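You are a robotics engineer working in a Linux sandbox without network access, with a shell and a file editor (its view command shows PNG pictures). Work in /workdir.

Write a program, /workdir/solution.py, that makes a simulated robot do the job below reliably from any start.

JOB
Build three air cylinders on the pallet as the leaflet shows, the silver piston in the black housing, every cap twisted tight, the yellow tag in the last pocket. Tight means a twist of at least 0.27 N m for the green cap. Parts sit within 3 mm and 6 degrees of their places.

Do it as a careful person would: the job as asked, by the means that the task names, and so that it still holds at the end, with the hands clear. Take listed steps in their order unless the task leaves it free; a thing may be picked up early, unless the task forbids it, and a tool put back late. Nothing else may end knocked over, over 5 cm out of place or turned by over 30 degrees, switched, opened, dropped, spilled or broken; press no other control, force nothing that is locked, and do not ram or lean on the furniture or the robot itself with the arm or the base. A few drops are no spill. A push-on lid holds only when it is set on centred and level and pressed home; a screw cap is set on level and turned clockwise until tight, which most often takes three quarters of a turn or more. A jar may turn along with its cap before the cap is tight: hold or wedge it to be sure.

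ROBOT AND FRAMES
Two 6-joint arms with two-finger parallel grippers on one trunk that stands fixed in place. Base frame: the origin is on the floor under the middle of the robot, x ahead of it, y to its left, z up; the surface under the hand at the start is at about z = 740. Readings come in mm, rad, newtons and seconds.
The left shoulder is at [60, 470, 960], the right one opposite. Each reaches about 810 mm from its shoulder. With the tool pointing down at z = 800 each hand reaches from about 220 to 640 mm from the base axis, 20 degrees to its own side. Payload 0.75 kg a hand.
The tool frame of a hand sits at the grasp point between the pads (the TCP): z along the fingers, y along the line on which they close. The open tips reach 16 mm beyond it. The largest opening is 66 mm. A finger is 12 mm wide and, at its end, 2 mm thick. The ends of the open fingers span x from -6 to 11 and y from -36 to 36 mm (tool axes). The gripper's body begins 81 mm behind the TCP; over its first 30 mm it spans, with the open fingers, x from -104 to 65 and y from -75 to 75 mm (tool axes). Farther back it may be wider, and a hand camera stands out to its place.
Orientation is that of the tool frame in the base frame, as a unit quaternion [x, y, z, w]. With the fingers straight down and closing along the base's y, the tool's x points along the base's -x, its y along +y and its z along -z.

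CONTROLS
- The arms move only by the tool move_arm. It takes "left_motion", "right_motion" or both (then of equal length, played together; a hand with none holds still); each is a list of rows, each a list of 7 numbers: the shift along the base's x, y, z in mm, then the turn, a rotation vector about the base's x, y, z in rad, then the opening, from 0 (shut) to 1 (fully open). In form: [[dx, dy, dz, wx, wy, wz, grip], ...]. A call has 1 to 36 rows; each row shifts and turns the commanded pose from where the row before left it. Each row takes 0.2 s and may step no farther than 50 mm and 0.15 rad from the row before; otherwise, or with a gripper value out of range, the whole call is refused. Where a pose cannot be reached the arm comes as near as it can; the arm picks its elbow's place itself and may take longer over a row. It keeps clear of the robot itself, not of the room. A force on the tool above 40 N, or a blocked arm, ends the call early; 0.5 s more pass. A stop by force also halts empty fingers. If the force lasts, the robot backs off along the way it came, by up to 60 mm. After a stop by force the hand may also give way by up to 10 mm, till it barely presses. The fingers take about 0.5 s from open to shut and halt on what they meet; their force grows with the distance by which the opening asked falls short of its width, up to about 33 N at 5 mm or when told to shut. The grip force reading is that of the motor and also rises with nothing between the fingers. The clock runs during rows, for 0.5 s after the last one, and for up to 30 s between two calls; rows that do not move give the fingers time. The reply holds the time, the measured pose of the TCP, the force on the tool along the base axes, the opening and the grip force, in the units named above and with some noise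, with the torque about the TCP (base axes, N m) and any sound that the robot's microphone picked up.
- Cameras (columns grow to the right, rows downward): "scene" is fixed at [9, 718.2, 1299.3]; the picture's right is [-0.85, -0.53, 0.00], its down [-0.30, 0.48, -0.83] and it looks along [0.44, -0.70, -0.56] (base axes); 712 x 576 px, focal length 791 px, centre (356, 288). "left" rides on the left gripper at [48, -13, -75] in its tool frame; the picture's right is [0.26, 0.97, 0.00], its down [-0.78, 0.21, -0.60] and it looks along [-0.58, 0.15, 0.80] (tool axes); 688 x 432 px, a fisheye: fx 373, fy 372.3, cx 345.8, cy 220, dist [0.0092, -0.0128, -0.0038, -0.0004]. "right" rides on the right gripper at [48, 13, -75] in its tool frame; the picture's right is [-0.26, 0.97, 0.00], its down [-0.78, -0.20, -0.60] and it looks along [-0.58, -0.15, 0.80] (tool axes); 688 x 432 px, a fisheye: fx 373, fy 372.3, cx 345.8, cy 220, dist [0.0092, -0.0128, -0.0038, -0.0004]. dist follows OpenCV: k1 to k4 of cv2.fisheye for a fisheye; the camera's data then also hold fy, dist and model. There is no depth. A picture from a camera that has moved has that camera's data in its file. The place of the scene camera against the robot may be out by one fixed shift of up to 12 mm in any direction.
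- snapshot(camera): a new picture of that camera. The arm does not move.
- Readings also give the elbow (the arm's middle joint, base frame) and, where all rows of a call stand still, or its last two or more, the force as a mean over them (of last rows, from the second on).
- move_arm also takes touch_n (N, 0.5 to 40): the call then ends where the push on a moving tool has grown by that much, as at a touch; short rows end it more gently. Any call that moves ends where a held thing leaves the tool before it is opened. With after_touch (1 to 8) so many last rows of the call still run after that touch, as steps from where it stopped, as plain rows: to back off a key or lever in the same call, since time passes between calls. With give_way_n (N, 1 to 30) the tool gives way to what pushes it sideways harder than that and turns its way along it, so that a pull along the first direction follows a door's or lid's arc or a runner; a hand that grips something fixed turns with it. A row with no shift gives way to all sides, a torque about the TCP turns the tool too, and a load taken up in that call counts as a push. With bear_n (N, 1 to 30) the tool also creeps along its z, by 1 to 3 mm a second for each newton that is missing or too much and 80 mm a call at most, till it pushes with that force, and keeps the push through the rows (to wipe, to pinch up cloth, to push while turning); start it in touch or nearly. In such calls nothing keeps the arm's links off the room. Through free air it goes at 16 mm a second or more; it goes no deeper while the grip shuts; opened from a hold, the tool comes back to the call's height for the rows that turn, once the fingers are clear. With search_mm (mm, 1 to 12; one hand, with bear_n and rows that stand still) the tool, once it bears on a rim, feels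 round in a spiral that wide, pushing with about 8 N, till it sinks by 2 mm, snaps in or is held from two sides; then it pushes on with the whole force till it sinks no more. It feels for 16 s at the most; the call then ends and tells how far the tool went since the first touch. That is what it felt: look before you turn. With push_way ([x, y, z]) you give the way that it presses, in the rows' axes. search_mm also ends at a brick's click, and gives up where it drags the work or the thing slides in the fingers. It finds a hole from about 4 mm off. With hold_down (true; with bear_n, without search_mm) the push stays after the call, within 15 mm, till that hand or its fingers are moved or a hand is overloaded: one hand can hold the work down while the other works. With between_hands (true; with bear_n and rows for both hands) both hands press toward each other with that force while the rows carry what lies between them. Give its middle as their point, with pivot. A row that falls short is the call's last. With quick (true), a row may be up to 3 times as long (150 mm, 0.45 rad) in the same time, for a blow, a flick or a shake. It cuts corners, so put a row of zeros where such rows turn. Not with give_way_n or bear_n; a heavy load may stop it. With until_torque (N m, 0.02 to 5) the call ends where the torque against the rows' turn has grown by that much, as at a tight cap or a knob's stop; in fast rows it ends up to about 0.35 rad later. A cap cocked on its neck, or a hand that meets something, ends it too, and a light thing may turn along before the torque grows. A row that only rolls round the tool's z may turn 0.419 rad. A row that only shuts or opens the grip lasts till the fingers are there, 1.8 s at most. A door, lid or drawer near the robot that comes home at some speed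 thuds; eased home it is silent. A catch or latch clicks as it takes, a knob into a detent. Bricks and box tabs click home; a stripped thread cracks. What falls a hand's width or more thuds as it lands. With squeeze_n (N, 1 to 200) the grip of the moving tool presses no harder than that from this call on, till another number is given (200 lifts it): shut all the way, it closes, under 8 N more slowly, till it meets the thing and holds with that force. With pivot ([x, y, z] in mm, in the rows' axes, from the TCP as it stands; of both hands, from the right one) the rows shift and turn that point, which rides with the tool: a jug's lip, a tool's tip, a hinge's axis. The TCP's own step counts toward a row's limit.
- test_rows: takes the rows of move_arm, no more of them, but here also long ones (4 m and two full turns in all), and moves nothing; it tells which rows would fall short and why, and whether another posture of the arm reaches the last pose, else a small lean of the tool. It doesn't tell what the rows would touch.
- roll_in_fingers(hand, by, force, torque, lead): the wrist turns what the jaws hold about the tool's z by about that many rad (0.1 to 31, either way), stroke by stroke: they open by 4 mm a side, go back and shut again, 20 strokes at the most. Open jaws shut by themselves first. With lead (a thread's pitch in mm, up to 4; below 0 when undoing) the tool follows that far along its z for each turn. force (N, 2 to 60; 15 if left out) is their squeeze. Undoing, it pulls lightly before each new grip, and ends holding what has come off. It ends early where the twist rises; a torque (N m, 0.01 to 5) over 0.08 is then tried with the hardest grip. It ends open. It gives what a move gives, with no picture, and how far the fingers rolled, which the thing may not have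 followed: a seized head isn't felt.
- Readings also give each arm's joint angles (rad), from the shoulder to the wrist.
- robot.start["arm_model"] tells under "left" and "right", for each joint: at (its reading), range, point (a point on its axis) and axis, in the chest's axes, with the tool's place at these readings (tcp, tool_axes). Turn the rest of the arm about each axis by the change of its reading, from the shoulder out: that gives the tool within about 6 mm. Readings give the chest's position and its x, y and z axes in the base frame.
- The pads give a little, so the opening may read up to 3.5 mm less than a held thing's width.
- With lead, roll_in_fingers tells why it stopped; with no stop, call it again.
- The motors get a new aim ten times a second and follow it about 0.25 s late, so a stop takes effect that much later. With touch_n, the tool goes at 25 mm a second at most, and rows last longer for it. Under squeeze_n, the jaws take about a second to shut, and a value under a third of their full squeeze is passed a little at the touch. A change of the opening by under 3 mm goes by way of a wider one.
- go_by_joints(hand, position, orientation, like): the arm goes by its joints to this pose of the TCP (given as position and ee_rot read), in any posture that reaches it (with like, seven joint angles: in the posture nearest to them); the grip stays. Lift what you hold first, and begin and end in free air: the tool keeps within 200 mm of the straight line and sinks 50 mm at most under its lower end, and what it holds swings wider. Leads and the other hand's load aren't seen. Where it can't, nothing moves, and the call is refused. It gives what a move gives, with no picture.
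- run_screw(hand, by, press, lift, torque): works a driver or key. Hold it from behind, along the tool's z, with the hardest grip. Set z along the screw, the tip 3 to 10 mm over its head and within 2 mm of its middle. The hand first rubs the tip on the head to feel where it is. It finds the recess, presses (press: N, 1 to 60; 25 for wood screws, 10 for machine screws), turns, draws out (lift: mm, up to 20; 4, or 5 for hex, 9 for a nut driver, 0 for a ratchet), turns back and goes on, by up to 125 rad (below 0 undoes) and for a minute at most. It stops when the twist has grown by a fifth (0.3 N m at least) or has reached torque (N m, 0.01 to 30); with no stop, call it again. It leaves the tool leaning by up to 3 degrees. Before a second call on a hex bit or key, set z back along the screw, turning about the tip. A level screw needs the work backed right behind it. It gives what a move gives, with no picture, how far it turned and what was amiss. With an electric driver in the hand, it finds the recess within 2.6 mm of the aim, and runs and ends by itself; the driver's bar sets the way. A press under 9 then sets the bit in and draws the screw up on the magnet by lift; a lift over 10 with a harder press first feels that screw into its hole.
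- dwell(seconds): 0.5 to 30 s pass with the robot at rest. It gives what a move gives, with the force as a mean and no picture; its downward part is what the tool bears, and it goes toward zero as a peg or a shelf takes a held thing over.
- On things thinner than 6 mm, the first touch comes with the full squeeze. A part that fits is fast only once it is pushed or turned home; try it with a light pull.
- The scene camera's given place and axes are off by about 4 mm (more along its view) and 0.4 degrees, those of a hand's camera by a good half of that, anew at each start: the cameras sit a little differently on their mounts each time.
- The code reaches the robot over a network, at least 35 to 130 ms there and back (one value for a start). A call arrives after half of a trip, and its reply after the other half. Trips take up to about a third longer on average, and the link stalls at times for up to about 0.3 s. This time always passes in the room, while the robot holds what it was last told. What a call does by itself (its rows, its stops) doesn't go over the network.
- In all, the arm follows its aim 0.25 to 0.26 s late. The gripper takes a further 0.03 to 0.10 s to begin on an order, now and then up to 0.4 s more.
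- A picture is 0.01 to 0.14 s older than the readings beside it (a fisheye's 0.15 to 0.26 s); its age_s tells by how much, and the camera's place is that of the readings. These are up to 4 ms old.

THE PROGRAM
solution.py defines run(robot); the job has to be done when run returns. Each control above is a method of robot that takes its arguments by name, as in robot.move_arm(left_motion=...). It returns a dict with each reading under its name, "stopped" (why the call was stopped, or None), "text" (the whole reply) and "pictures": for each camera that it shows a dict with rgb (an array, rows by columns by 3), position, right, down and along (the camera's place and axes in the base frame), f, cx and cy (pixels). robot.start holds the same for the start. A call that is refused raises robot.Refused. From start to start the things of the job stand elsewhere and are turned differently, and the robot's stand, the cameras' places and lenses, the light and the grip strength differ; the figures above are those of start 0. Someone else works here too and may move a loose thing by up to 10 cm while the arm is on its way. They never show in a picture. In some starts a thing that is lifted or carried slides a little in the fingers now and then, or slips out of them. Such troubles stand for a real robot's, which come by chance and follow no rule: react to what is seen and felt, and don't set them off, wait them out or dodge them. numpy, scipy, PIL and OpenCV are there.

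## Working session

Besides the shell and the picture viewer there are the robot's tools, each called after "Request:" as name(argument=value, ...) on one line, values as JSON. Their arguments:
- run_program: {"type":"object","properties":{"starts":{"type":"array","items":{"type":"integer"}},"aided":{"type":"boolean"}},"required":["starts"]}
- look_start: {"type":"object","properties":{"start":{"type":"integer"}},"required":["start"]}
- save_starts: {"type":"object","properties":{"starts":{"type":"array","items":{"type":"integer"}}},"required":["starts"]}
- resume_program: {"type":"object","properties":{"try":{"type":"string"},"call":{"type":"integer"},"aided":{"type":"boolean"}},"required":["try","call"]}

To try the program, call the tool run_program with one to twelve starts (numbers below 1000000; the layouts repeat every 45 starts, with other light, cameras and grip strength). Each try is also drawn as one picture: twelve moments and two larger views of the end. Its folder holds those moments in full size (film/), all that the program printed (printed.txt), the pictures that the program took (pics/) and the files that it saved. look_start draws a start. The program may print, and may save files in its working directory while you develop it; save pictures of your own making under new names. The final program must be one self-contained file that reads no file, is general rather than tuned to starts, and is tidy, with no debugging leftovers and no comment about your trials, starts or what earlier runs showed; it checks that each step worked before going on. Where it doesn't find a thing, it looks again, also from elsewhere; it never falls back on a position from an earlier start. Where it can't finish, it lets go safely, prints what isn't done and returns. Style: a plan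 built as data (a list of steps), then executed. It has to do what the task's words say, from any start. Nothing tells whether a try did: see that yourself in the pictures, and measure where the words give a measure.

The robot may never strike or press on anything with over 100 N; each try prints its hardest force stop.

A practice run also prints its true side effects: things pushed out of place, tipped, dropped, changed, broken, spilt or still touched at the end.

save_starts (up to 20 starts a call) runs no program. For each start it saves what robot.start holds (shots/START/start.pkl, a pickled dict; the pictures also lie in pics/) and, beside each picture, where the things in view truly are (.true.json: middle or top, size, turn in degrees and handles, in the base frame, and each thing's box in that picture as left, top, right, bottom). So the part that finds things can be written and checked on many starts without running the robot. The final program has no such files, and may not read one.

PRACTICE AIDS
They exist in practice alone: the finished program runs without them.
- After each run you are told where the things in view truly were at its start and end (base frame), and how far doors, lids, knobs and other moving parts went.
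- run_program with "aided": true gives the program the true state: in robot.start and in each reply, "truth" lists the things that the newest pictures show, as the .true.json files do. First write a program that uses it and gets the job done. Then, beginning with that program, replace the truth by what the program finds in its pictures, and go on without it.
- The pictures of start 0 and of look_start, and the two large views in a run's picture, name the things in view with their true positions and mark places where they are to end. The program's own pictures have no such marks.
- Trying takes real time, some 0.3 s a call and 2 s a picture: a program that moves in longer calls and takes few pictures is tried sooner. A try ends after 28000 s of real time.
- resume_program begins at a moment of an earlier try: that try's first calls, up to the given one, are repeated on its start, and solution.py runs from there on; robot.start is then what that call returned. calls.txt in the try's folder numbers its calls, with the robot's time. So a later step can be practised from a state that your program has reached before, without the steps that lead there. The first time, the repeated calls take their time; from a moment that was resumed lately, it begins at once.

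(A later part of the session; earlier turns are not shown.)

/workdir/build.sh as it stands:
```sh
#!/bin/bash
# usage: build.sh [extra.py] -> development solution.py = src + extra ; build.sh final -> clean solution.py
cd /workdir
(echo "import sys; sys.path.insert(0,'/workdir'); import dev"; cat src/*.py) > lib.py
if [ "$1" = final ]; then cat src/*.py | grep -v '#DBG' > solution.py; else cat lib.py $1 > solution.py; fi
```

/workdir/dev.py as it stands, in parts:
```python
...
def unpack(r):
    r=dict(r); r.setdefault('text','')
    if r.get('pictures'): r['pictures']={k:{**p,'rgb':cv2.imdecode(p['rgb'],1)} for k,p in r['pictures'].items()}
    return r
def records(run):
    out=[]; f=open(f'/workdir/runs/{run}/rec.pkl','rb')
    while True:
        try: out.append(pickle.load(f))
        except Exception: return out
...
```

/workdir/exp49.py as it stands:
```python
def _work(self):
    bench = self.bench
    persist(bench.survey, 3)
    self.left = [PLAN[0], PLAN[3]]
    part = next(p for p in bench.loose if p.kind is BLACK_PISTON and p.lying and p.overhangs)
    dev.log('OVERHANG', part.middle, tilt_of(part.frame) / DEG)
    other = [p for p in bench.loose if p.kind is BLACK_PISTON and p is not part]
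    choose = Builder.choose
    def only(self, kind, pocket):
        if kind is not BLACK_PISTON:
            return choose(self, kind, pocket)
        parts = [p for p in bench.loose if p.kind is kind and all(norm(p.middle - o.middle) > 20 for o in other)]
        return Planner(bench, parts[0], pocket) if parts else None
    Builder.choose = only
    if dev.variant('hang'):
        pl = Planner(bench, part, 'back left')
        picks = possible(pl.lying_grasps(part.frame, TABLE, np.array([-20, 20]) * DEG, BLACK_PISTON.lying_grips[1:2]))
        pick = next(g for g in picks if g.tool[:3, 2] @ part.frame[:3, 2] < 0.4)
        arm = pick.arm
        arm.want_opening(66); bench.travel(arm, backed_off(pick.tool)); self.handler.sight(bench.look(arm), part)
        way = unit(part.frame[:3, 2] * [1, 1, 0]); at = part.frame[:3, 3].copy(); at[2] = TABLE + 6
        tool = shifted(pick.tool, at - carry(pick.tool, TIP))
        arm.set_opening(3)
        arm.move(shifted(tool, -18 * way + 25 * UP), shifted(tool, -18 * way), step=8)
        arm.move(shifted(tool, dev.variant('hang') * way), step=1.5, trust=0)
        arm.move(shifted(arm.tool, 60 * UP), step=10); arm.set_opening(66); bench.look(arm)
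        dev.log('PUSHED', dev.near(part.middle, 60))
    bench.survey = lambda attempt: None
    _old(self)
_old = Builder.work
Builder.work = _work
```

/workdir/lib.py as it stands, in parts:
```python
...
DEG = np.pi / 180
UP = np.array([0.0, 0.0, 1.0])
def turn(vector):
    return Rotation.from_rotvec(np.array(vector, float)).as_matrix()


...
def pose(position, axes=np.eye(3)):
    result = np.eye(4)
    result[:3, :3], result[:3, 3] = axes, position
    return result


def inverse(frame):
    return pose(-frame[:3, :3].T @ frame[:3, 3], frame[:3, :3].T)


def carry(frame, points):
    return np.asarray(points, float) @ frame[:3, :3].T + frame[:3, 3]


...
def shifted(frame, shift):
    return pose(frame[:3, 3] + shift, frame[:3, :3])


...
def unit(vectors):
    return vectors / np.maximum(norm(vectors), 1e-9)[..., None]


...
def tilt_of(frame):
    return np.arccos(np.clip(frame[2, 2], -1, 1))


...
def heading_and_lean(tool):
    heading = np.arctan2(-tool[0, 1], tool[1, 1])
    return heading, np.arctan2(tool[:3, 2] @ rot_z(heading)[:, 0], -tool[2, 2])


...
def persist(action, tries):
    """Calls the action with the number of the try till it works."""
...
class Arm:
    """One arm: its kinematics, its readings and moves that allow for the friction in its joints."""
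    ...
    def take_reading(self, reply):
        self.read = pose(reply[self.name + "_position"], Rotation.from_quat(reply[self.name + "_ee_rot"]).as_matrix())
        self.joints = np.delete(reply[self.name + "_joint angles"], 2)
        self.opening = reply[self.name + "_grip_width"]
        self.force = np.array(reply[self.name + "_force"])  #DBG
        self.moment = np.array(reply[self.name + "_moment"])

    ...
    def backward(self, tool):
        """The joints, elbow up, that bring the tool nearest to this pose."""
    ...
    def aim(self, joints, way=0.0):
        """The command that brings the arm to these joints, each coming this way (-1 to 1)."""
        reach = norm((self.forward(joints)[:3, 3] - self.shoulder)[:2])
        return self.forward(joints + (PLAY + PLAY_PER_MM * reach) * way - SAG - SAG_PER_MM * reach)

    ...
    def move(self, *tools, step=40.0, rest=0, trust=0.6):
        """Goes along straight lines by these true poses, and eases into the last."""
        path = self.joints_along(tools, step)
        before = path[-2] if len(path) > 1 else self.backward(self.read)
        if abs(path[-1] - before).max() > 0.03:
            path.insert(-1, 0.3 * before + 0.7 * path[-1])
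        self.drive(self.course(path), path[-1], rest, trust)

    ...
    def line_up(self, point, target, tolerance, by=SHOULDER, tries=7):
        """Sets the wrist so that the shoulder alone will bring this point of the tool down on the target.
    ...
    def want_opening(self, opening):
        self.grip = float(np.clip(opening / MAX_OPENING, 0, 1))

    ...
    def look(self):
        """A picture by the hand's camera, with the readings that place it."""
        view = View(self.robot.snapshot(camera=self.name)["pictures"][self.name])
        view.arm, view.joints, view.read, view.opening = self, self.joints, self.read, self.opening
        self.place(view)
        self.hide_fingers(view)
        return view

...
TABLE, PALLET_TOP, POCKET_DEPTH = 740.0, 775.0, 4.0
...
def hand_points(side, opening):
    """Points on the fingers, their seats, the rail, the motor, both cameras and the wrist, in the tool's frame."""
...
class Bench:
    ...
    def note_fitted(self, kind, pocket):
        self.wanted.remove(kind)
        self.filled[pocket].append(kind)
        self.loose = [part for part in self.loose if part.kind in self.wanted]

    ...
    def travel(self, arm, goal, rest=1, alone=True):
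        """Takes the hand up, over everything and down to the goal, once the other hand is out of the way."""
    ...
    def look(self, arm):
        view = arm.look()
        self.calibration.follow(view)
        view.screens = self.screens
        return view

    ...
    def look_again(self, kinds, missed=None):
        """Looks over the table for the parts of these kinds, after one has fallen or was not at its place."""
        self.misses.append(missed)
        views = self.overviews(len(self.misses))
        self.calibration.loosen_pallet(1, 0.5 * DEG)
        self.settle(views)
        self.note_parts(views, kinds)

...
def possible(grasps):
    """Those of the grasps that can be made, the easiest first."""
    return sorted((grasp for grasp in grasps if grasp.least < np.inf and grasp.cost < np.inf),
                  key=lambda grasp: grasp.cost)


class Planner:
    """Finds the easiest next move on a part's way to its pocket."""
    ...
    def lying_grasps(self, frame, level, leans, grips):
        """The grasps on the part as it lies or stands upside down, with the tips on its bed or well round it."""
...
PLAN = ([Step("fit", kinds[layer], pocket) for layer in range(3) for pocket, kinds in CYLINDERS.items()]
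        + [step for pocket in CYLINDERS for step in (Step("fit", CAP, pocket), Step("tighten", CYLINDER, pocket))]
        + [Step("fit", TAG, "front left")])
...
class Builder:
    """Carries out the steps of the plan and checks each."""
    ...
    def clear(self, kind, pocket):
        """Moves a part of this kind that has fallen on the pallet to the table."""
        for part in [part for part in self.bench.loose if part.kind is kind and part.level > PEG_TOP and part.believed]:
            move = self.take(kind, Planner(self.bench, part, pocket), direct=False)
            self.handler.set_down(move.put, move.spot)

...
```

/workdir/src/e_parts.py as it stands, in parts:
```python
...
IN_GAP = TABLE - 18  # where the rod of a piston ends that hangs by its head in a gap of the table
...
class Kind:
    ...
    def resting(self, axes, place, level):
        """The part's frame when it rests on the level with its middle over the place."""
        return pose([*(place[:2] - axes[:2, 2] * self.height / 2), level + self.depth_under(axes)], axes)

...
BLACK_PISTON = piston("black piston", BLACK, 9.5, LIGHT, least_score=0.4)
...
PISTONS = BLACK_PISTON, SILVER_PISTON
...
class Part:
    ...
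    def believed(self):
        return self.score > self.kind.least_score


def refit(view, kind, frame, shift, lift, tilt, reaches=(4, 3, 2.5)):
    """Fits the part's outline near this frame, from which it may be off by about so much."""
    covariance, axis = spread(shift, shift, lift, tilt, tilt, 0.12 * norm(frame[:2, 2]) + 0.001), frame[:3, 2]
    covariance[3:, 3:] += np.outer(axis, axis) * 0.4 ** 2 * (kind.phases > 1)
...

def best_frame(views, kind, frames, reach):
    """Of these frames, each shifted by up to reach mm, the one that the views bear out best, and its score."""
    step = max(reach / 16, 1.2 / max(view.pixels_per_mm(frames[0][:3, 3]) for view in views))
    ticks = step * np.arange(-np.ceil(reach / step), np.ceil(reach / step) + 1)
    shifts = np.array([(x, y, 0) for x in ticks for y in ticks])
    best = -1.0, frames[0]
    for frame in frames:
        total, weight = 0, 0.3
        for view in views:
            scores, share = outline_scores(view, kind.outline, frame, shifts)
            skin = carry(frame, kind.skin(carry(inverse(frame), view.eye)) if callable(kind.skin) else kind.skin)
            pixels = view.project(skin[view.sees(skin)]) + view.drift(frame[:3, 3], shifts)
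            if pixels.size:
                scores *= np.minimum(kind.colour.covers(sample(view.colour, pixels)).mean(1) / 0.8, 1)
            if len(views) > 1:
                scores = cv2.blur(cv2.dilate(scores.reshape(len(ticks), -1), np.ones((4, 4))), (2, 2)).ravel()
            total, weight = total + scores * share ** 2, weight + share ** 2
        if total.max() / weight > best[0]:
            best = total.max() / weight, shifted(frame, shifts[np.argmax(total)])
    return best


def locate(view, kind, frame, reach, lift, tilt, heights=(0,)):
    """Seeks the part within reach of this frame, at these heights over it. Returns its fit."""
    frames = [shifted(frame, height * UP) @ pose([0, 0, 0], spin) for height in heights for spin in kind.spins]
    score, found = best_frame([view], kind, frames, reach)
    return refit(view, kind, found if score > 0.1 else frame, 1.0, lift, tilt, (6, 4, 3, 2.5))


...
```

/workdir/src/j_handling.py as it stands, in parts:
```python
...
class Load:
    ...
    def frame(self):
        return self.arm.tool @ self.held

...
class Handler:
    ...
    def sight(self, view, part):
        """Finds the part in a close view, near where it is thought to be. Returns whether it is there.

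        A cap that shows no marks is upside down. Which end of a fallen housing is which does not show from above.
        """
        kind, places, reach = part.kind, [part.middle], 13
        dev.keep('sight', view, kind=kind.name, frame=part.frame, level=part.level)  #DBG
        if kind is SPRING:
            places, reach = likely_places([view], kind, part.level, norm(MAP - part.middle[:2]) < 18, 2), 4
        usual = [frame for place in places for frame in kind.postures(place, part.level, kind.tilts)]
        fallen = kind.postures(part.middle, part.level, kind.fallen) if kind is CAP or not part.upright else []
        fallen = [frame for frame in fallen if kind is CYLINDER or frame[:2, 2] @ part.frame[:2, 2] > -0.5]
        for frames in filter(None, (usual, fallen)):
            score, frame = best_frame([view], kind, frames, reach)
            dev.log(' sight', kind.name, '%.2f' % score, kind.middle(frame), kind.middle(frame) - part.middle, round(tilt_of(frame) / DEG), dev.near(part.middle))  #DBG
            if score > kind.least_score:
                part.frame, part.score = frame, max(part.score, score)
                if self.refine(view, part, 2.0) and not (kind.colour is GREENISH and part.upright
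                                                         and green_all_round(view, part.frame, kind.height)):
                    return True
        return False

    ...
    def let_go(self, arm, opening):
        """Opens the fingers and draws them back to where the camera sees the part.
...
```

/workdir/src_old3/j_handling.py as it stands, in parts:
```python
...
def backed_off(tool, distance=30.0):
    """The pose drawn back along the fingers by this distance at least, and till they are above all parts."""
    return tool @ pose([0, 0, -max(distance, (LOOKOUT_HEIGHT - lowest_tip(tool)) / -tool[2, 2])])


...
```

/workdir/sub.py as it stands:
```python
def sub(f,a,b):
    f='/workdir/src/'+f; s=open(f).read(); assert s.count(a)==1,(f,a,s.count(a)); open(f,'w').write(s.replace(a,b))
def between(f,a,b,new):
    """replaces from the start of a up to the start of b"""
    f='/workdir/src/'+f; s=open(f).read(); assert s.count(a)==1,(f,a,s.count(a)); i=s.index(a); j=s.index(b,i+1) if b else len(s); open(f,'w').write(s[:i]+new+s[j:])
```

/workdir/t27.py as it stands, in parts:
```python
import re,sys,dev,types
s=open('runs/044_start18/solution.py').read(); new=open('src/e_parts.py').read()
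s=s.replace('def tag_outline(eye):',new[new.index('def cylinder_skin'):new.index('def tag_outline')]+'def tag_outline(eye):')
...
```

```bash
cd /workdir && cat > e.py <<'E'
from sub import *
sub('e_parts.py','''def best_frame(views, kind, frames, reach):
    """Of these frames, each shifted by up to reach mm, the one that the views bear out best, and its score."""
''','''def best_frame(views, kind, frames, reach, odds=lambda frame: 1.0):
    """Of these frames, each shifted by up to reach mm, the one that the views bear out best, and its score."""
''')
sub('e_parts.py','''        if total.max() / weight > best[0]:
            best = total.max() / weight, shifted(frame, shifts[np.argmax(total)])
''','''        score = odds(frame) * total.max() / weight
        if score > best[0]:
            best = score, shifted(frame, shifts[np.argmax(total)])
''')
sub('e_parts.py','''        return self.score > self.kind.least_score
''','''        return self.score > self.kind.least_score

    def odds(self, frame):
        """Seen along its axis, a piston looks the same standing and lying, so what was seen before counts."""
        return 0.88 if self.kind in PISTONS and replace(self, frame=frame).upright != self.upright else 1.0
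''')
sub('j_handling.py','''best_frame([view], kind, frames, reach)''','''best_frame([view], kind, frames, reach, part.odds)''')
E
python e.py
python - <<'E'
s=open('exp49.py').read()
a=s.index("        pl = Planner(bench, part"); b=s.index("        dev.log('PUSHED'")
s=s[:a]+'''        pl = Planner(bench, part, 'back left')
        picks = possible(pl.lying_grasps(part.frame, TABLE, np.array([-30, 30]) * DEG, BLACK_PISTON.lying_grips[1:2]))
        pick = next(g for g in picks if g.tool[:3, 2] @ part.frame[:3, 2] > 0.6)
        arm = pick.arm
        arm.want_opening(66); bench.travel(arm, backed_off(pick.tool)); view = bench.look(arm)
        seen = part.middle
        part.frame = locate(view, BLACK_PISTON, part.frame, 10, 0.2, 0.01).frame
        pick = replace(pick, tool=shifted(pick.tool, part.middle - seen) @ pose([0, 0, -3]))
        gap = part.middle + 3.7 * unit(part.frame[:3, 2] * [1, 1, 0])
        axes = turn(np.cross(part.frame[:3, 2], -UP) / np.sin(tilt_of(part.frame)) * (np.pi - tilt_of(part.frame))) @ part.frame[:3, :3]
        if self.handler.pick(part, pick):
            load = self.handler.load
            tool = BLACK_PISTON.resting(axes, gap, IN_GAP + 8) @ inverse(load.held)
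            arm.move(shifted(tool, 20 * UP), step=10); arm.move(shifted(tool, 14 * UP), step=3)
            arm.line_up(carry(load.held, 21 * UP), np.r_[gap[:2], TABLE], 0.5)
            arm.move(shifted(arm.tool, -14 * UP), step=2, trust=0)
            self.handler.let_go(arm, 35); bench.look(arm)
            bench.look_again([BLACK_PISTON])
'''+s[b:]
open('exp49.py','w').write(s)
E
echo '["r51",[{"hang":6}]]' > variants.json; ./build.sh exp49.py; python -c "import solution"
```

```text
(no output)
```

Request:
run_program(starts=[34,0,79,45,1024,124], aided=true)

```text
start 34: the program crashed; ended at 45 s after 31 calls; force stops 0; side effects: none; picture: runs/051_start34/film.png
truly, at the start (base frame, mm): assembly pallet middle [435.0, 25.0, 757.0], turned -96.0 degrees; red housing middle [277.0, -11.0, 752.0], turned -105.0 degrees; black piston middle [329.0, -163.0, 764.0], turned -74.0 degrees; bronze spring middle [506.0, -105.0, 748.0], turned 90.0 degrees; black housing middle [282.0, -76.0, 752.0], turned 90.0 degrees; silver piston middle [537.0, -8.0, 750.0], turned 161.0 degrees; bronze spring middle [558.0, -39.0, 748.0], turned -112.0 degrees; silver housing middle [307.0, 79.0, 752.0], turned 173.0 degrees; black piston middle [533.0, -226.0, 744.0], turned 160.0 degrees; bronze spring middle [547.0, 138.0, 748.0], turned 60.0 degrees; yellow data tag middle [239.0, 79.0, 749.0], turned -87.0 degrees; green cap middle [334.0, 174.0, 765.0], turned -82.0 degrees; green cap middle [405.0, 184.0, 765.0], turned -82.0 degrees; green cap middle [477.0, 194.0, 765.0], turned -82.0 degrees; cap holder middle [405.0, 184.0, 752.0], turned -82.0 degrees; piston holder middle [389.0, -153.0, 750.0], turned -93.0 degrees
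truly, at the end (base frame, mm): assembly pallet middle [435.0, 25.0, 757.0], turned -96.0 degrees; red housing middle [277.0, -11.0, 752.0], turned -105.0 degrees; black piston middle [329.0, -163.0, 764.0], turned -74.0 degrees; bronze spring middle [506.0, -105.0, 748.0], turned 90.0 degrees; black housing middle [282.0, -76.0, 752.0], turned 90.0 degrees; silver piston middle [537.0, -8.0, 750.0], turned 161.0 degrees; bronze spring middle [558.0, -39.0, 748.0], turned -112.0 degrees; silver housing middle [307.0, 79.0, 752.0], turned 173.0 degrees; black piston middle [533.0, -226.0, 744.0], turned 160.0 degrees; bronze spring middle [547.0, 138.0, 748.0], turned 60.0 degrees; yellow data tag middle [239.0, 79.0, 749.0], turned -87.0 degrees; green cap middle [334.0, 174.0, 765.0], turned -82.0 degrees; green cap middle [405.0, 184.0, 765.0], turned -82.0 degrees; green cap middle [477.0, 194.0, 765.0], turned -82.0 degrees; cap holder middle [405.0, 184.0, 752.0], turned -82.0 degrees; piston holder middle [389.0, -153.0, 750.0], turned -93.0 degrees
Traceback (most recent call last):
  File "solution.py", line 2459, in run
    stage()
    ~~~~~^^
  File "solution.py", line 2484, in _work
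    pick = next(g for g in picks if g.tool[:3, 2] @ part.frame[:3, 2] > 0.6)
StopIteration

start 0: the program ran to its end; ended at 561 s after 285 calls; force stops 1, the hardest at 40 N; side effects: none; picture: runs/051_start0/film.png
truly, at the start (base frame, mm): assembly pallet middle [409.0, 147.0, 757.0], turned -174.0 degrees; red housing middle [250.0, 102.0, 752.0], turned -1.0 degrees; black piston middle [398.0, -125.0, 744.0], turned -157.0 degrees; bronze spring middle [274.0, -1.0, 748.0], turned 20.0 degrees; black housing middle [208.0, 31.0, 752.0], turned -128.0 degrees; silver piston middle [364.0, -82.0, 764.0], turned -18.0 degrees; bronze spring middle [276.0, 161.0, 748.0], turned 18.0 degrees; silver housing middle [481.0, 17.0, 752.0], turned -8.0 degrees; black piston middle [245.0, 205.0, 750.0], turned -169.0 degrees; bronze spring middle [334.0, 22.0, 748.0], turned -30.0 degrees; yellow data tag middle [235.0, 280.0, 749.0], turned -121.0 degrees; green cap middle [353.0, 301.0, 765.0], turned -98.0 degrees; green cap middle [424.0, 290.0, 765.0], turned -98.0 degrees; green cap middle [496.0, 280.0, 765.0], turned -98.0 degrees; piston holder middle [310.0, -60.0, 750.0], turned -91.0 degrees; cap holder middle [424.0, 290.0, 752.0], turned -98.0 degrees
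truly, at the end (base frame, mm): assembly pallet middle [409.0, 147.0, 757.0], turned -174.0 degrees; red housing middle [472.0, 118.0, 783.0], turned -1.0 degrees; black piston middle [404.0, -122.0, 750.0], turned -147.0 degrees; bronze spring middle [274.0, -1.0, 748.0], turned 20.0 degrees; black housing middle [208.0, 31.0, 752.0], turned -128.0 degrees; silver piston middle [367.0, -78.0, 764.0], turned -19.0 degrees; bronze spring middle [276.0, 161.0, 748.0], turned 18.0 degrees; silver housing middle [481.0, 17.0, 752.0], turned -8.0 degrees; black piston middle [245.0, 205.0, 750.0], turned -169.0 degrees; bronze spring middle [334.0, 22.0, 748.0], turned -30.0 degrees; yellow data tag middle [235.0, 280.0, 749.0], turned -121.0 degrees; green cap middle [353.0, 301.0, 765.0], turned -98.0 degrees; green cap middle [424.0, 290.0, 765.0], turned -98.0 degrees; green cap middle [496.0, 280.0, 765.0], turned -98.0 degrees; piston holder middle [310.0, -60.0, 750.0], turned -91.0 degrees; cap holder middle [424.0, 290.0, 752.0], turned -98.0 degrees
fit the red housing (back left pocket): the red housing is no longer under the hand
fit the red housing (back left pocket): no red housing could be taken where one had been seen
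fit the black piston (back left pocket): no black piston could be taken where one had been seen
fit the black piston (back left pocket): no black piston could be taken where one had been seen
fit the black piston (back left pocket): no black piston could be taken where one had been seen
fit the black piston (back left pocket): the black piston is no longer under the hand
fit the black piston (back left pocket): no black piston could be taken where one had been seen
fit the black piston (back left pocket): the right arm was stopped: stopped in row 26 (right hand): the force on the tool passed its limit at 40 N (the readings are from after the stop); the commanded pose is now the measured one
fit the black piston (back left pocket): the black piston is no longer under the hand
fit the black piston (back left pocket): no black piston could be taken where one had been seen
not done: fit the black piston (back left pocket)

start 79: the program crashed; ended at 43 s after 31 calls; force stops 0; side effects: none; picture: runs/051_start79/film.png
truly, at the start (base frame, mm): assembly pallet middle [435.0, 26.0, 757.0], turned -96.0 degrees; red housing middle [277.0, -10.0, 752.0], turned -105.0 degrees; black piston middle [329.0, -163.0, 764.0], turned -74.0 degrees; bronze spring middle [506.0, -105.0, 748.0], turned 90.0 degrees; black housing middle [282.0, -76.0, 752.0], turned 90.0 degrees; silver piston middle [537.0, -8.0, 750.0], turned 161.0 degrees; bronze spring middle [558.0, -39.0, 748.0], turned -112.0 degrees; silver housing middle [307.0, 79.0, 752.0], turned 173.0 degrees; black piston middle [533.0, -225.0, 744.0], turned 160.0 degrees; bronze spring middle [547.0, 138.0, 748.0], turned 60.0 degrees; yellow data tag middle [239.0, 79.0, 749.0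], turned -87.0 degrees; green cap middle [334.0, 174.0, 765.0], turned -82.0 degrees; green cap middle [405.0, 184.0, 765.0], turned -82.0 degrees; green cap middle [477.0, 194.0, 765.0], turned -82.0 degrees; piston holder middle [389.0, -153.0, 750.0], turned -93.0 degrees; cap holder middle [405.0, 184.0, 752.0], turned -82.0 degrees
truly, at the end (base frame, mm): assembly pallet middle [435.0, 26.0, 757.0], turned -96.0 degrees; red housing middle [277.0, -10.0, 752.0], turned -105.0 degrees; black piston middle [329.0, -163.0, 764.0], turned -74.0 degrees; bronze spring middle [506.0, -105.0, 748.0], turned 90.0 degrees; black housing middle [282.0, -76.0, 752.0], turned 90.0 degrees; silver piston middle [537.0, -8.0, 750.0], turned 161.0 degrees; bronze spring middle [558.0, -39.0, 748.0], turned -112.0 degrees; silver housing middle [307.0, 79.0, 752.0], turned 173.0 degrees; black piston middle [533.0, -225.0, 744.0], turned 160.0 degrees; bronze spring middle [547.0, 138.0, 748.0], turned 60.0 degrees; yellow data tag middle [239.0, 79.0, 749.0], turned -87.0 degrees; green cap middle [334.0, 174.0, 765.0], turned -82.0 degrees; green cap middle [405.0, 184.0, 765.0], turned -82.0 degrees; green cap middle [477.0, 194.0, 765.0], turned -82.0 degrees; cap holder middle [405.0, 184.0, 752.0], turned -82.0 degrees; piston holder middle [389.0, -153.0, 750.0], turned -93.0 degrees
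Traceback (most recent call last):
  File "solution.py", line 2459, in run
    stage()
    ~~~~~^^
  File "solution.py", line 2484, in _work
    pick = next(g for g in picks if g.tool[:3, 2] @ part.frame[:3, 2] > 0.6)
StopIteration

start 45: the program ran to its end; ended at 464 s after 266 calls; force stops 0; side effects: none; picture: runs/051_start45/film.png
truly, at the start (base frame, mm): assembly pallet middle [409.0, 147.0, 757.0], turned -174.0 degrees; red housing middle [250.0, 102.0, 752.0], turned -1.0 degrees; black piston middle [398.0, -125.0, 744.0], turned -157.0 degrees; bronze spring middle [274.0, -1.0, 748.0], turned 20.0 degrees; black housing middle [208.0, 31.0, 752.0], turned -128.0 degrees; silver piston middle [364.0, -82.0, 764.0], turned -18.0 degrees; bronze spring middle [276.0, 161.0, 748.0], turned 18.0 degrees; silver housing middle [481.0, 17.0, 752.0], turned -8.0 degrees; black piston middle [245.0, 205.0, 750.0], turned -169.0 degrees; bronze spring middle [334.0, 22.0, 748.0], turned -30.0 degrees; yellow data tag middle [235.0, 280.0, 749.0], turned -121.0 degrees; green cap middle [353.0, 301.0, 765.0], turned -98.0 degrees; green cap middle [424.0, 290.0, 765.0], turned -98.0 degrees; green cap middle [496.0, 280.0, 765.0], turned -98.0 degrees; piston holder middle [310.0, -60.0, 750.0], turned -91.0 degrees; cap holder middle [424.0, 290.0, 752.0], turned -98.0 degrees
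truly, at the end (base frame, mm): assembly pallet middle [409.0, 147.0, 757.0], turned -174.0 degrees; red housing middle [471.0, 118.0, 783.0], turned 29.0 degrees; bronze spring middle [274.0, -1.0, 748.0], turned 20.0 degrees; black housing middle [208.0, 31.0, 752.0], turned -128.0 degrees; silver piston middle [364.0, -82.0, 764.0], turned -18.0 degrees; bronze spring middle [276.0, 161.0, 748.0], turned 18.0 degrees; silver housing middle [481.0, 17.0, 752.0], turned -8.0 degrees; black piston middle [245.0, 205.0, 750.0], turned -169.0 degrees; bronze spring middle [334.0, 22.0, 748.0], turned -30.0 degrees; yellow data tag middle [235.0, 280.0, 749.0], turned -121.0 degrees; green cap middle [353.0, 301.0, 765.0], turned -98.0 degrees; green cap middle [424.0, 290.0, 765.0], turned -98.0 degrees; green cap middle [496.0, 280.0, 765.0], turned -98.0 degrees; piston holder middle [310.0, -60.0, 750.0], turned -91.0 degrees; red t-shirt middle [433.0, 468.0, 764.0]; cap holder middle [424.0, 290.0, 752.0], turned -98.0 degrees
fit the black piston (back left pocket): no black piston could be taken where one had been seen
fit the black piston (back left pocket): the black piston is no longer under the hand
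fit the black piston (back left pocket): the black piston is no longer under the hand
fit the black piston (back left pocket): no black piston could be taken where one had been seen
fit the black piston (back left pocket): no black piston could be taken where one had been seen
fit the black piston (back left pocket): no black piston could be taken where one had been seen
fit the black piston (back left pocket): no black piston could be taken where one had been seen
fit the black piston (back left pocket): no black piston could be taken where one had been seen
not done: fit the black piston (back left pocket)

start 1024: the program crashed; ended at 44 s after 31 calls; force stops 0; side effects: none; picture: runs/051_start1024/film.png
truly, at the start (base frame, mm): assembly pallet middle [435.0, 26.0, 757.0], turned -96.0 degrees; red housing middle [277.0, -10.0, 752.0], turned -105.0 degrees; black piston middle [329.0, -163.0, 764.0], turned -74.0 degrees; bronze spring middle [506.0, -105.0, 748.0], turned 90.0 degrees; black housing middle [282.0, -76.0, 752.0], turned 90.0 degrees; silver piston middle [537.0, -8.0, 750.0], turned 161.0 degrees; bronze spring middle [558.0, -39.0, 748.0], turned -112.0 degrees; silver housing middle [307.0, 79.0, 752.0], turned 173.0 degrees; black piston middle [533.0, -225.0, 744.0], turned 160.0 degrees; bronze spring middle [547.0, 138.0, 748.0], turned 60.0 degrees; yellow data tag middle [239.0, 79.0, 749.0], turned -87.0 degrees; green cap middle [334.0, 174.0, 765.0], turned -82.0 degrees; green cap middle [405.0, 184.0, 765.0], turned -82.0 degrees; green cap middle [477.0, 194.0, 765.0], turned -82.0 degrees; piston holder middle [389.0, -153.0, 750.0], turned -93.0 degrees; cap holder middle [405.0, 184.0,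 752.0], turned -82.0 degrees
truly, at the end (base frame, mm): assembly pallet middle [435.0, 26.0, 757.0], turned -96.0 degrees; red housing middle [277.0, -10.0, 752.0], turned -105.0 degrees; black piston middle [329.0, -163.0, 764.0], turned -74.0 degrees; bronze spring middle [506.0, -105.0, 748.0], turned 90.0 degrees; silver piston middle [537.0, -8.0, 750.0], turned 161.0 degrees; bronze spring middle [558.0, -39.0, 748.0], turned -112.0 degrees; silver housing middle [307.0, 79.0, 752.0], turned 173.0 degrees; black piston middle [533.0, -225.0, 744.0], turned 160.0 degrees; bronze spring middle [547.0, 138.0, 748.0], turned 60.0 degrees; yellow data tag middle [239.0, 79.0, 749.0], turned -87.0 degrees; green cap middle [334.0, 174.0, 765.0], turned -82.0 degrees; green cap middle [405.0, 184.0, 765.0], turned -82.0 degrees; green cap middle [477.0, 194.0, 765.0], turned -82.0 degrees; cap holder middle [405.0, 184.0, 752.0], turned -82.0 degrees; piston holder middle [389.0, -153.0, 750.0], turned -93.0 degrees; leaflet middle [735.0, 35.0, 873.0], turned -87.0 degrees
Traceback (most recent call last):
  File "solution.py", line 2459, in run
    stage()
    ~~~~~^^
  File "solution.py", line 2484, in _work
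    pick = next(g for g in picks if g.tool[:3, 2] @ part.frame[:3, 2] > 0.6)
StopIteration

start 124: the program crashed; ended at 46 s after 31 calls; force stops 0; side effects: none; picture: runs/051_start124/film.png
truly, at the start (base frame, mm): assembly pallet middle [435.0, 26.0, 757.0], turned -96.0 degrees; red housing middle [277.0, -10.0, 752.0], turned -105.0 degrees; black piston middle [329.0, -163.0, 764.0], turned -74.0 degrees; bronze spring middle [506.0, -105.0, 748.0], turned 90.0 degrees; black housing middle [282.0, -76.0, 752.0], turned 90.0 degrees; silver piston middle [537.0, -8.0, 750.0], turned 161.0 degrees; bronze spring middle [558.0, -39.0, 748.0], turned -112.0 degrees; silver housing middle [307.0, 79.0, 752.0], turned 173.0 degrees; black piston middle [533.0, -225.0, 744.0], turned 160.0 degrees; bronze spring middle [547.0, 138.0, 748.0], turned 60.0 degrees; yellow data tag middle [239.0, 79.0, 749.0], turned -87.0 degrees; green cap middle [334.0, 174.0, 765.0], turned -82.0 degrees; green cap middle [405.0, 184.0, 765.0], turned -82.0 degrees; green cap middle [477.0, 194.0, 765.0], turned -82.0 degrees; cap holder middle [405.0, 184.0, 752.0], turned -82.0 degrees; piston holder middle [389.0, -153.0, 750.0], turned -93.0 degrees
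truly, at the end (base frame, mm): assembly pallet middle [435.0, 26.0, 757.0], turned -96.0 degrees; red housing middle [277.0, -10.0, 752.0], turned -105.0 degrees; black piston middle [329.0, -163.0, 764.0], turned -74.0 degrees; bronze spring middle [506.0, -105.0, 748.0], turned 90.0 degrees; black housing middle [282.0, -76.0, 752.0], turned 90.0 degrees; silver piston middle [537.0, -8.0, 750.0], turned 161.0 degrees; bronze spring middle [558.0, -39.0, 748.0], turned -112.0 degrees; silver housing middle [307.0, 79.0, 752.0], turned 173.0 degrees; black piston middle [533.0, -225.0, 744.0], turned 160.0 degrees; bronze spring middle [547.0, 138.0, 748.0], turned 60.0 degrees; yellow data tag middle [239.0, 79.0, 749.0], turned -87.0 degrees; green cap middle [334.0, 174.0, 765.0], turned -82.0 degrees; green cap middle [405.0, 184.0, 765.0], turned -82.0 degrees; green cap middle [477.0, 194.0, 765.0], turned -82.0 degrees; cap holder middle [405.0, 184.0, 752.0], turned -82.0 degrees; piston holder middle [389.0, -153.0, 750.0], turned -93.0 degrees
Traceback (most recent call last):
  File "solution.py", line 2459, in run
    stage()
    ~~~~~^^
  File "solution.py", line 2484, in _work
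    pick = next(g for g in picks if g.tool[:3, 2] @ part.frame[:3, 2] > 0.6)
StopIteration
```

```bash
cd /workdir && for r in runs/051_*; do echo "== $r"; grep -E "PUSHED" $r/log.txt; sed -n '/===== fit the black piston/,$p' $r/log.txt | grep -E "plan|sight|pick error|shut|SETBACK|set down|GAVE|^  black piston" | sed 's/black piston/bp/g' | cut -c1-150 | head -18; done
```

```text
== runs/051_start0
PUSHED black piston [404, -122, 750] y-147.0 t180 | silver piston [367, -78, 764] y-19.0 t0
125 plan bp 24.5 right [-15. -10. -60. -10.] [285.  57. 740.]
 sight bp 0.49 [ 397.96 -124.23  750.5 ] [-10.56  -1.62   6.43] 0 bp [404, -122, 750] y-147.0 t180
  bp [242.46 207.   750.5 ] tilt 0 0.85 
  bp [ 402.37 -119.07  750.5 ] tilt 0 0.40
149 SETBACK no bp could be taken where one had been seen
149 plan bp 5.4 left [-60.  30.  45.  30.] None
 sight bp 0.40 [ 410.19 -130.61  744.07] [  7.82 -11.54  -6.43] 124 bp [404, -122, 750] y-147.0 t180
  bp [241.91 207.28 750.5 ] tilt 0 0.86 
  bp [ 407.41 -123.1   744.07] tilt 124 0.38
173 SETBACK no bp could be taken where one had been seen
173 plan bp 24.7 right [165.  10. 120.  10.] [285.  57. 740.]
 sight bp 0.35 [ 394.75 -113.78  744.07] [-12.67   9.32   0.  ] 124 bp [404, -122, 750] y-147.0 t180
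  bp [243.  207.  750.5] tilt 0 0.85 
  bp [ 402.78 -119.06  750.5 ] tilt 0 0.15
197 SETBACK no bp could be taken where one had been seen
197 plan bp 5.9 left [-30.  40.  15.  40.] None
 sight bp 0.57 [ 405.22 -122.31  746.69] [ 2.44 -3.25 -3.81] 108 bp [404, -122, 750] y-147.0 t180
199 plan bp 24.0 right [148.32 -30.   120.    50.  ] [267.  84. 740.]
== runs/051_start1024
== runs/051_start124
== runs/051_start34
== runs/051_start45
PUSHED black piston [405, -119, 750] y-143.0 t180 | silver piston [364, -82, 764] y-18.0 t0
96 plan bp 26.4 right [-30. -30. -60. -30.] [267.  84. 740.]
 sight bp 0.32 [ 396.88 -122.89  744.07] [-12.52  -1.19   0.  ] 124 bp [405, -119, 750] y-143.0 t180
  bp [243.35 206.78 750.5 ] tilt 0 0.86 
  bp [ 408.6  -122.46  744.07] tilt 124 0.33
120 SETBACK no bp could be taken where one had been seen
120 plan bp 26.4 right [150.  30. 120.  30.] [267.  84. 740.]
 sight bp 0.41 [ 398.85 -116.77  746.69] [-9.75  5.69  2.62] 108 bp [405, -119, 750] y-143.0 t180
123 plan bp 13.9 right [147.4  50.  -60.  -40. ] [402.  30. 740.]
 sight bp 0.66 [ 390.58 -108.    744.07] [-6.8   9.58 -2.77] 124 bp [405, -119, 750] y-143.0 t180
125 no plan bp
 sight bp 0.56 [ 402.4  -116.45  750.5 ] [12.19 -8.12  6.47] 0 bp [405, -119, 750] y-143.0 t180
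129 SETBACK the bp is no longer under the hand
129 plan bp 5.0 left [-60.  30.  45.  30.] None
 sight bp 0.41 [ 412.37 -127.44  744.07] [ 10.26 -10.73  -6.44] 124 bp [405, -119, 750] y-143.0 t180
132 plan bp 27.3 right [-30.39  10.    90.    10.  ] [267.  84. 740.]
 sight bp 0.57 [ 407.32 -125.83  744.07] [-5.18  2.27 -0.03] 124 bp [405, -119, 750] y-143.0 t180
137 SETBACK the bp is no longer under the hand
137 plan bp 25.8 right [151.84  10.   120.    10.  ] [267.  84. 740.]
== runs/051_start79
```

```bash
cd /workdir && cat > t50.py <<'E'
from lib import *
import types
for run in('051_start0','045_start0'):
    R=dev.records(run); s=dev.unpack(R[0][2]); arm=Arm(types.SimpleNamespace(start=s),'right')
    for i,(n,k,r) in enumerate(R):
        if r.get('stopped') and 'force' in r['stopped']:
            print(run,i,r['stopped'][:60],list(k),len(list(k.values())[0]))
            for j in (i-2,i-1,i):
                q=R[j][2]
                if 'right_position' in q:
                    arm.take_reading(q); print(j,q['right_position'],np.array(heading_and_lean(arm.read))/DEG,q['right_joint angles'],q['right_force'],q['right_elbow'],'left',q['left_position'])
                    P=carry(arm.read,hand_points(-1,66)); print('  hand',P.min(0),P.max(0))
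            print(r['text'][:900])
E
python t50.py; grep -B6 "was stopped" runs/051_start0/log.txt runs/045_start0/log.txt | cut -c1-200
```

```text
051_start0 243 stopped in row 26 (right hand): the force on the tool passed ['right_motion'] 26
242 [281.4, -400.0, 1000.0] [17.62  3.87] [0.363, -0.445, 0.0, 2.21, -0.068, 1.314, 0.066] [1.7, 0.7, 0.1] [-15.4, -498.8, 1256.1] left [268.6, 395.5, 998.8]
  hand [ 204.48 -473.92  980.73] [ 385.15 -319.34 1233.54]
243 [468.2, -124.7, 855.9] [164.9   33.09] [0.546, 1.161, 0.0, 0.414, 0.459, 1.929, -2.258] [2.5, 1.3, 1.3] [314.3, -314.5, 1025.9] left [267.3, 395.8, 998.2]
  hand [ 424.09 -217.88  836.07] [ 625.24  -62.03 1068.82]
time: 452.6
left_position: [267.3, 395.8, 998.2]
left_ee_rot: [0.141, 0.99, -0.011, 0.004]
left_force: [1.9, -0.1, 1.2]
left_moment: [-0.02, 0.09, -0.02]
left_grip_width: 65.8
left_finger_force: 0.2
left_joint angles: [0.325, -0.449, 0.0, 2.215, 0.021, 1.365, 0.038]
left_elbow: [-12.3, 495.2, 1256.0]
right_position: [468.2, -124.7, 855.9]
right_ee_rot: [0.951, -0.121, -0.28, -0.054]
right_force: [2.5, 1.3, 1.3]
right_moment: [0.01, 0.2, 0.06]
right_grip_width: 65.9
right_finger_force: 0.1
right_joint angles: [0.546, 1.161, 0.0, 0.414, 0.459, 1.929, -2.258]
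right_elbow: [314.3, -314.5, 1025.9]
right joints allow a turn about the tool's z of: [5.236, -0.698]
chest position: [-0.1, 0.1, 960.0]
chest axes: [[1.0, 0.0, 0.0], [0.0, 1.0, 0.0], [0.0, 0.0, 1.0]]
stops so far: 1, the hardest at 40 N
stopped in row 26 (right hand): the force on the tool passed its limit at 40 N (the readings are fr
runs/051_start0/log.txt-loose 
runs/051_start0/log.txt-  black piston [242.47 207.97 750.5 ] tilt 0 0.88 
runs/051_start0/log.txt-  black piston [ 409.09 -122.14  744.07] tilt 124 0.14
runs/051_start0/log.txt-241 SETBACK no black piston could be taken where one had been seen
runs/051_start0/log.txt-===== fit the black piston (back left pocket) call 241 sim 438 real 628
runs/051_start0/log.txt-241 plan black piston 28.9 right [165.  40. 120.  40.] [267.  84. 740.]
runs/051_start0/log.txt:243 SETBACK the right arm was stopped: stopped in row 26 (right hand): the force on the tool passed its limit at 40 N (the readings are from after the stop); the commanded poseTraceback (most recent call last):
  File "/workdir/t50.py", line 4, in <module>
    R=dev.records(run); s=dev.unpack(R[0][2]); arm=Arm(types.SimpleNamespace(start=s),'right')
  File "/workdir/dev.py", line 18, in records
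    out=[]; f=open(f'/workdir/runs/{run}/rec.pkl','rb')
              ~~~~^^^^^^^^^^^^^^^^^^^^^^^^^^^^^^^^^^^^^
FileNotFoundError: [Errno 2] No such file or directory: '/workdir/runs/045_start0/rec.pkl'
```

```bash
cd /workdir && cat > exp52.py <<'E'


_run = run
class _Fake:
    def __init__(s, robot):
        s.robot = robot; s.Refused = robot.Refused
        s.start = dev.unpack(dev.records('050_start1024')[0][2])
    def __getattr__(s, n): return getattr(s.robot, n)
def run(robot):
    _run(_Fake(robot))
def _work(self):
    bench = self.bench
    reply = bench.arms[0].robot.dwell(seconds=0.5)
    for arm in bench.arms:
        arm.take_reading(reply); arm.command = arm.aim(arm.backward(arm.read))
    for step in PLAN[:5]:
        bench.note_fitted(step.kind, step.pocket)
    self.left = [PLAN[5]]
    _old(self)
_old = Builder.work
Builder.work = _work
E
echo '["r52",[{}]]' > variants.json; ./build.sh exp52.py; python -c "import solution"
```

```text
(no output)
```

Request:
resume_program(try="048_start1024", call=171, aided=true)

```text
start 1024: the program ran to its end; ended at 368 s after 70 calls; force stops 0; side effects: none; picture: runs/052_start1024/film.png
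truly, at the start (base frame, mm): assembly pallet middle [435.0, 26.0, 757.0], turned -96.0 degrees; red housing middle [277.0, -10.0, 752.0], turned -105.0 degrees; black piston middle [329.0, -163.0, 764.0], turned -74.0 degrees; bronze spring middle [506.0, -105.0, 748.0], turned 90.0 degrees; black housing middle [282.0, -76.0, 752.0], turned 90.0 degrees; silver piston middle [537.0, -8.0, 750.0], turned 161.0 degrees; bronze spring middle [558.0, -39.0, 748.0], turned -112.0 degrees; silver housing middle [307.0, 79.0, 752.0], turned 173.0 degrees; black piston middle [533.0, -225.0, 744.0], turned 160.0 degrees; bronze spring middle [547.0, 138.0, 748.0], turned 60.0 degrees; yellow data tag middle [239.0, 79.0, 749.0], turned -87.0 degrees; green cap middle [334.0, 174.0, 765.0], turned -82.0 degrees; green cap middle [405.0, 184.0, 765.0], turned -82.0 degrees; green cap middle [477.0, 194.0, 765.0], turned -82.0 degrees; piston holder middle [389.0, -153.0, 750.0], turned -93.0 degrees; cap holder middle [405.0, 184.0, 752.0], turned -82.0 degrees
truly, at the end (base frame, mm): assembly pallet middle [435.0, 26.0, 757.0], turned -96.0 degrees; red housing middle [476.0, 81.0, 783.0], turned -92.0 degrees; black piston middle [476.0, 81.0, 784.0], turned -149.0 degrees; bronze spring middle [506.0, -105.0, 748.0], turned 90.0 degrees; black housing middle [464.0, -37.0, 783.0], turned 122.0 degrees; silver piston middle [463.0, -37.0, 784.0], turned -175.0 degrees; bronze spring middle [558.0, -39.0, 748.0], turned -112.0 degrees; silver housing middle [393.0, -29.0, 783.0], turned 173.0 degrees; black piston middle [567.0, -229.0, 734.0], turned -115.0 degrees; bronze spring middle [547.0, 138.0, 748.0], turned 60.0 degrees; yellow data tag middle [239.0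, 79.0, 749.0], turned -87.0 degrees; green cap middle [334.0, 174.0, 765.0], turned -82.0 degrees; green cap middle [405.0, 184.0, 765.0], turned -82.0 degrees; green cap middle [477.0, 194.0, 765.0], turned -82.0 degrees; piston holder middle [389.0, -153.0, 750.0], turned -93.0 degrees; cap holder middle [405.0, 184.0, 752.0], turned -82.0 degrees
the pallet is not to be seen; trying again
the pallet is not to be seen; trying again
the pallet is not to be seen
not done: fit the black piston (front right pocket)
```

```bash
cd /workdir && r=$(ls -d runs/052*); echo $r; sed 's/black piston/bp/g' $r/log.txt | cut -c1-170 | head -90
```

```text
runs/052_start1024
23 RETRY the pallet is not to be seen
45 RETRY the pallet is not to be seen
67 RETRY the pallet is not to be seen
GAVE UP call 70 sim 368 real 124
```

```bash
cd /workdir && grep -m1 "=====" runs/050_start1024/log.txt; cat > exp52.py <<'E'


def _work(self):
    bench = self.bench
    persist(bench.survey, 3)
    bench.survey = lambda attempt: None
    reply = bench.arms[0].robot.dwell(seconds=0.5)
    for arm in bench.arms:
        arm.take_reading(reply); arm.command = arm.aim(arm.backward(arm.read))
    bench.parked.clear()
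    for step in PLAN[:5]:
        bench.note_fitted(step.kind, step.pocket)
    self.left = [PLAN[5]]
    bench.look_again([BLACK_PISTON], next(p for p in bench.loose if p.kind is BLACK_PISTON and p.lying))
    _old(self)
_old = Builder.work
Builder.work = _work
TRIES = 4
E
n=$(grep -m1 "=====" runs/050_start1024/log.txt | sed 's/.*call \([0-9]*\).*/\1/'); echo "050_start1024 $n" > replay.txt; cat replay.txt; ./build.sh exp52.py; python -c "import solution"
```

```text
===== fit the red housing (back left pocket) call 31 sim 45 real 161
050_start1024 31
```

Request:
resume_program(try="048_start1024", call=171, aided=true)

```text
start 1024: the program ran to its end; ended at 516 s after 127 calls; force stops 0; side effects: none; picture: runs/053_start1024/film.png
truly, at the start (base frame, mm): assembly pallet middle [435.0, 26.0, 757.0], turned -96.0 degrees; red housing middle [277.0, -10.0, 752.0], turned -105.0 degrees; black piston middle [329.0, -163.0, 764.0], turned -74.0 degrees; bronze spring middle [506.0, -105.0, 748.0], turned 90.0 degrees; black housing middle [282.0, -76.0, 752.0], turned 90.0 degrees; silver piston middle [537.0, -8.0, 750.0], turned 161.0 degrees; bronze spring middle [558.0, -39.0, 748.0], turned -112.0 degrees; silver housing middle [307.0, 79.0, 752.0], turned 173.0 degrees; black piston middle [533.0, -225.0, 744.0], turned 160.0 degrees; bronze spring middle [547.0, 138.0, 748.0], turned 60.0 degrees; yellow data tag middle [239.0, 79.0, 749.0], turned -87.0 degrees; green cap middle [334.0, 174.0, 765.0], turned -82.0 degrees; green cap middle [405.0, 184.0, 765.0], turned -82.0 degrees; green cap middle [477.0, 194.0, 765.0], turned -82.0 degrees; piston holder middle [389.0, -153.0, 750.0], turned -93.0 degrees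; cap holder middle [405.0, 184.0, 752.0], turned -82.0 degrees
truly, at the end (base frame, mm): assembly pallet middle [435.0, 26.0, 757.0], turned -96.0 degrees; red housing middle [476.0, 81.0, 783.0], turned -92.0 degrees; black piston middle [476.0, 81.0, 784.0], turned -149.0 degrees; bronze spring middle [506.0, -105.0, 748.0], turned 90.0 degrees; black housing middle [464.0, -37.0, 783.0], turned 122.0 degrees; silver piston middle [463.0, -37.0, 784.0], turned -175.0 degrees; bronze spring middle [558.0, -39.0, 748.0], turned -112.0 degrees; silver housing middle [393.0, -29.0, 783.0], turned 173.0 degrees; black piston middle [393.0, -29.0, 784.0], turned 67.0 degrees; bronze spring middle [547.0, 138.0, 748.0], turned 60.0 degrees; yellow data tag middle [239.0, 79.0, 749.0], turned -87.0 degrees; green cap middle [334.0, 174.0, 765.0], turned -82.0 degrees; green cap middle [405.0, 184.0, 765.0], turned -82.0 degrees; green cap middle [477.0, 194.0, 765.0], turned -82.0 degrees; piston holder middle [389.0, -153.0, 750.0], turned -93.0 degrees; cap holder middle [405.0, 184.0, 752.0], turned -82.0 degrees
fit the black piston (front right pocket): no black piston could be taken where one had been seen
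```

```bash
cd /workdir && r=$(ls -d runs/053*); echo $r; sed 's/black piston/bp/g' $r/log.txt | tail -n +19 | grep -vE "^  (pocket|lined|sunk)" | cut -c1-170 | head -90
```

```text
runs/053_start1024
loose 
  bp [ 573.64 -231.14  744.07] tilt 124 0.56
===== fit the bp (front right pocket) call 54 sim 329 real 92
54 plan bp 24.1 right [-15.   0. -60.  -0.] [312. -60. 740.]
 sight bp 0.61 [ 571.2  -231.14  750.5 ] [-2.44  0.    6.43] 0 bp [567, -229, 734] y-115.0 t180
  refine 28 32 [ 0.18 -0.58 -0.    0.    0.   -0.  ] [ 571.38 -231.73  750.5 ]
  refine 29 35 [ 0.71  0.27  0.04 -0.01 -0.   -0.  ] [ 572.09 -231.46  750.53]
62  pick error [1.58 0.4  0.75] opening 19.3
63  shut 0.1 [ 5.89 -0.12 31.36]
loose 
  bp [ 572.43 -231.37  732.5 ] tilt 180 0.79
89 SETBACK no bp could be taken where one had been seen
===== fit the bp (front right pocket) call 89 sim 381 real 161
89 plan bp 10.7 right [ 15.  10. -60. -40.] [312. -60. 740.]
 sight bp 0.67 [ 572.43 -231.37  732.5 ] [0. 0. 0.] 180 bp [567, -229, 734] y-115.0 t180
  refine 28 28 [-0.16 -0.09  0.01 -0.12 -0.23 -0.  ] [ 572.32 -231.49  732.51]
  refine 29 29 [-0.1   0.35  0.06  0.08 -1.08 -0.  ] [ 572.42 -231.12  732.57]
97  pick error [1.06 0.15 0.1 ] opening 27.8
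98  shut 17.5 [ 5.95  0.02 15.08]
  held bp 22 22 [ 0.01 -0.15  0.03  0.32 -0.5  -0.33] [ 5.96 -0.13 15.12]
103  set down [-0.94  0.23 -1.39] tilt 131 [-6.1 -6.1  8.1]
108 plan bp 14.9 right [120.63 -30.   -30.    50.  ] [366. -87. 740.]
 sight bp 0.59 [301.52 -60.44 746.69] [-12.19   2.44   0.  ] 108 bp [296, -60, 747] y-158.0 t108
  refine 33 50 [-0.45  0.28 -0.01  0.65 -0.16 -3.23] [301.65 -60.14 746.8 ]
110 plan bp 14.9 left [-93.29  50.    60.   -40.  ] [258. -15. 740.]
 sight bp 0.68 [300.83 -67.45 746.69] [-0.81 -7.31 -0.11] 108 bp [296, -60, 747] y-158.0 t108
  refine 35 42 [-0.68  0.4  -0.04 -0.01 -0.13 -3.2 ] [300.72 -67.07 746.65]
  refine 28 42 [ 0.53  0.65  0.06  2.03 -0.13 -0.18] [301.29 -66.32 747.07]
124  pick error [ 1.15 -0.81  1.71] opening 23.5
125  shut 6.3 [-5.93  0.44 22.17]
  held bp 0 7 [ 0.  0. -0. -0. -0. -0.] [-5.93  0.44 22.17]
130  set down [ 2.54 -1.99  4.34] tilt 16 [-5.3  9.5 10.5]
135 plan bp 0.1 right [ 15.   0. 135.   0.] None
 sight bp 0.74 [263.35  -9.33 750.5 ] [4.06 2.44 0.  ] 0 bp [258, -9, 750] y-66.0 t0
  refine 27 30 [ 0.3  -0.16 -0.01 -0.   -0.   -0.  ] [263.65  -9.49 750.49]
  refine 27 34 [-0.13  0.02  0.02 -0.01 -0.    0.  ] [263.52  -9.46 750.51]
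143  pick error [0.61 2.   1.92] opening 19.9
144  shut 6.5 [ 4.76 -0.06 32.41]
  held bp 17 19 [ 0.19 -0.08  0.02  0.02 -0.14  0.  ] [ 4.95 -0.14 32.42]
VARIANT {}
155  check bp 121 147 [-0.32  0.34 -0.33 -0.41 -0.79  0.  ] 1.00 silver housing [393, -29, 783] y173.0 t0 | bp [393, -29, 784] y67.0 t0
RESULT True silver housing [393, -29, 783] y173.0 t0 | bp [393, -29, 784] y67.0 t0
done call 158 sim 516 real 308
```

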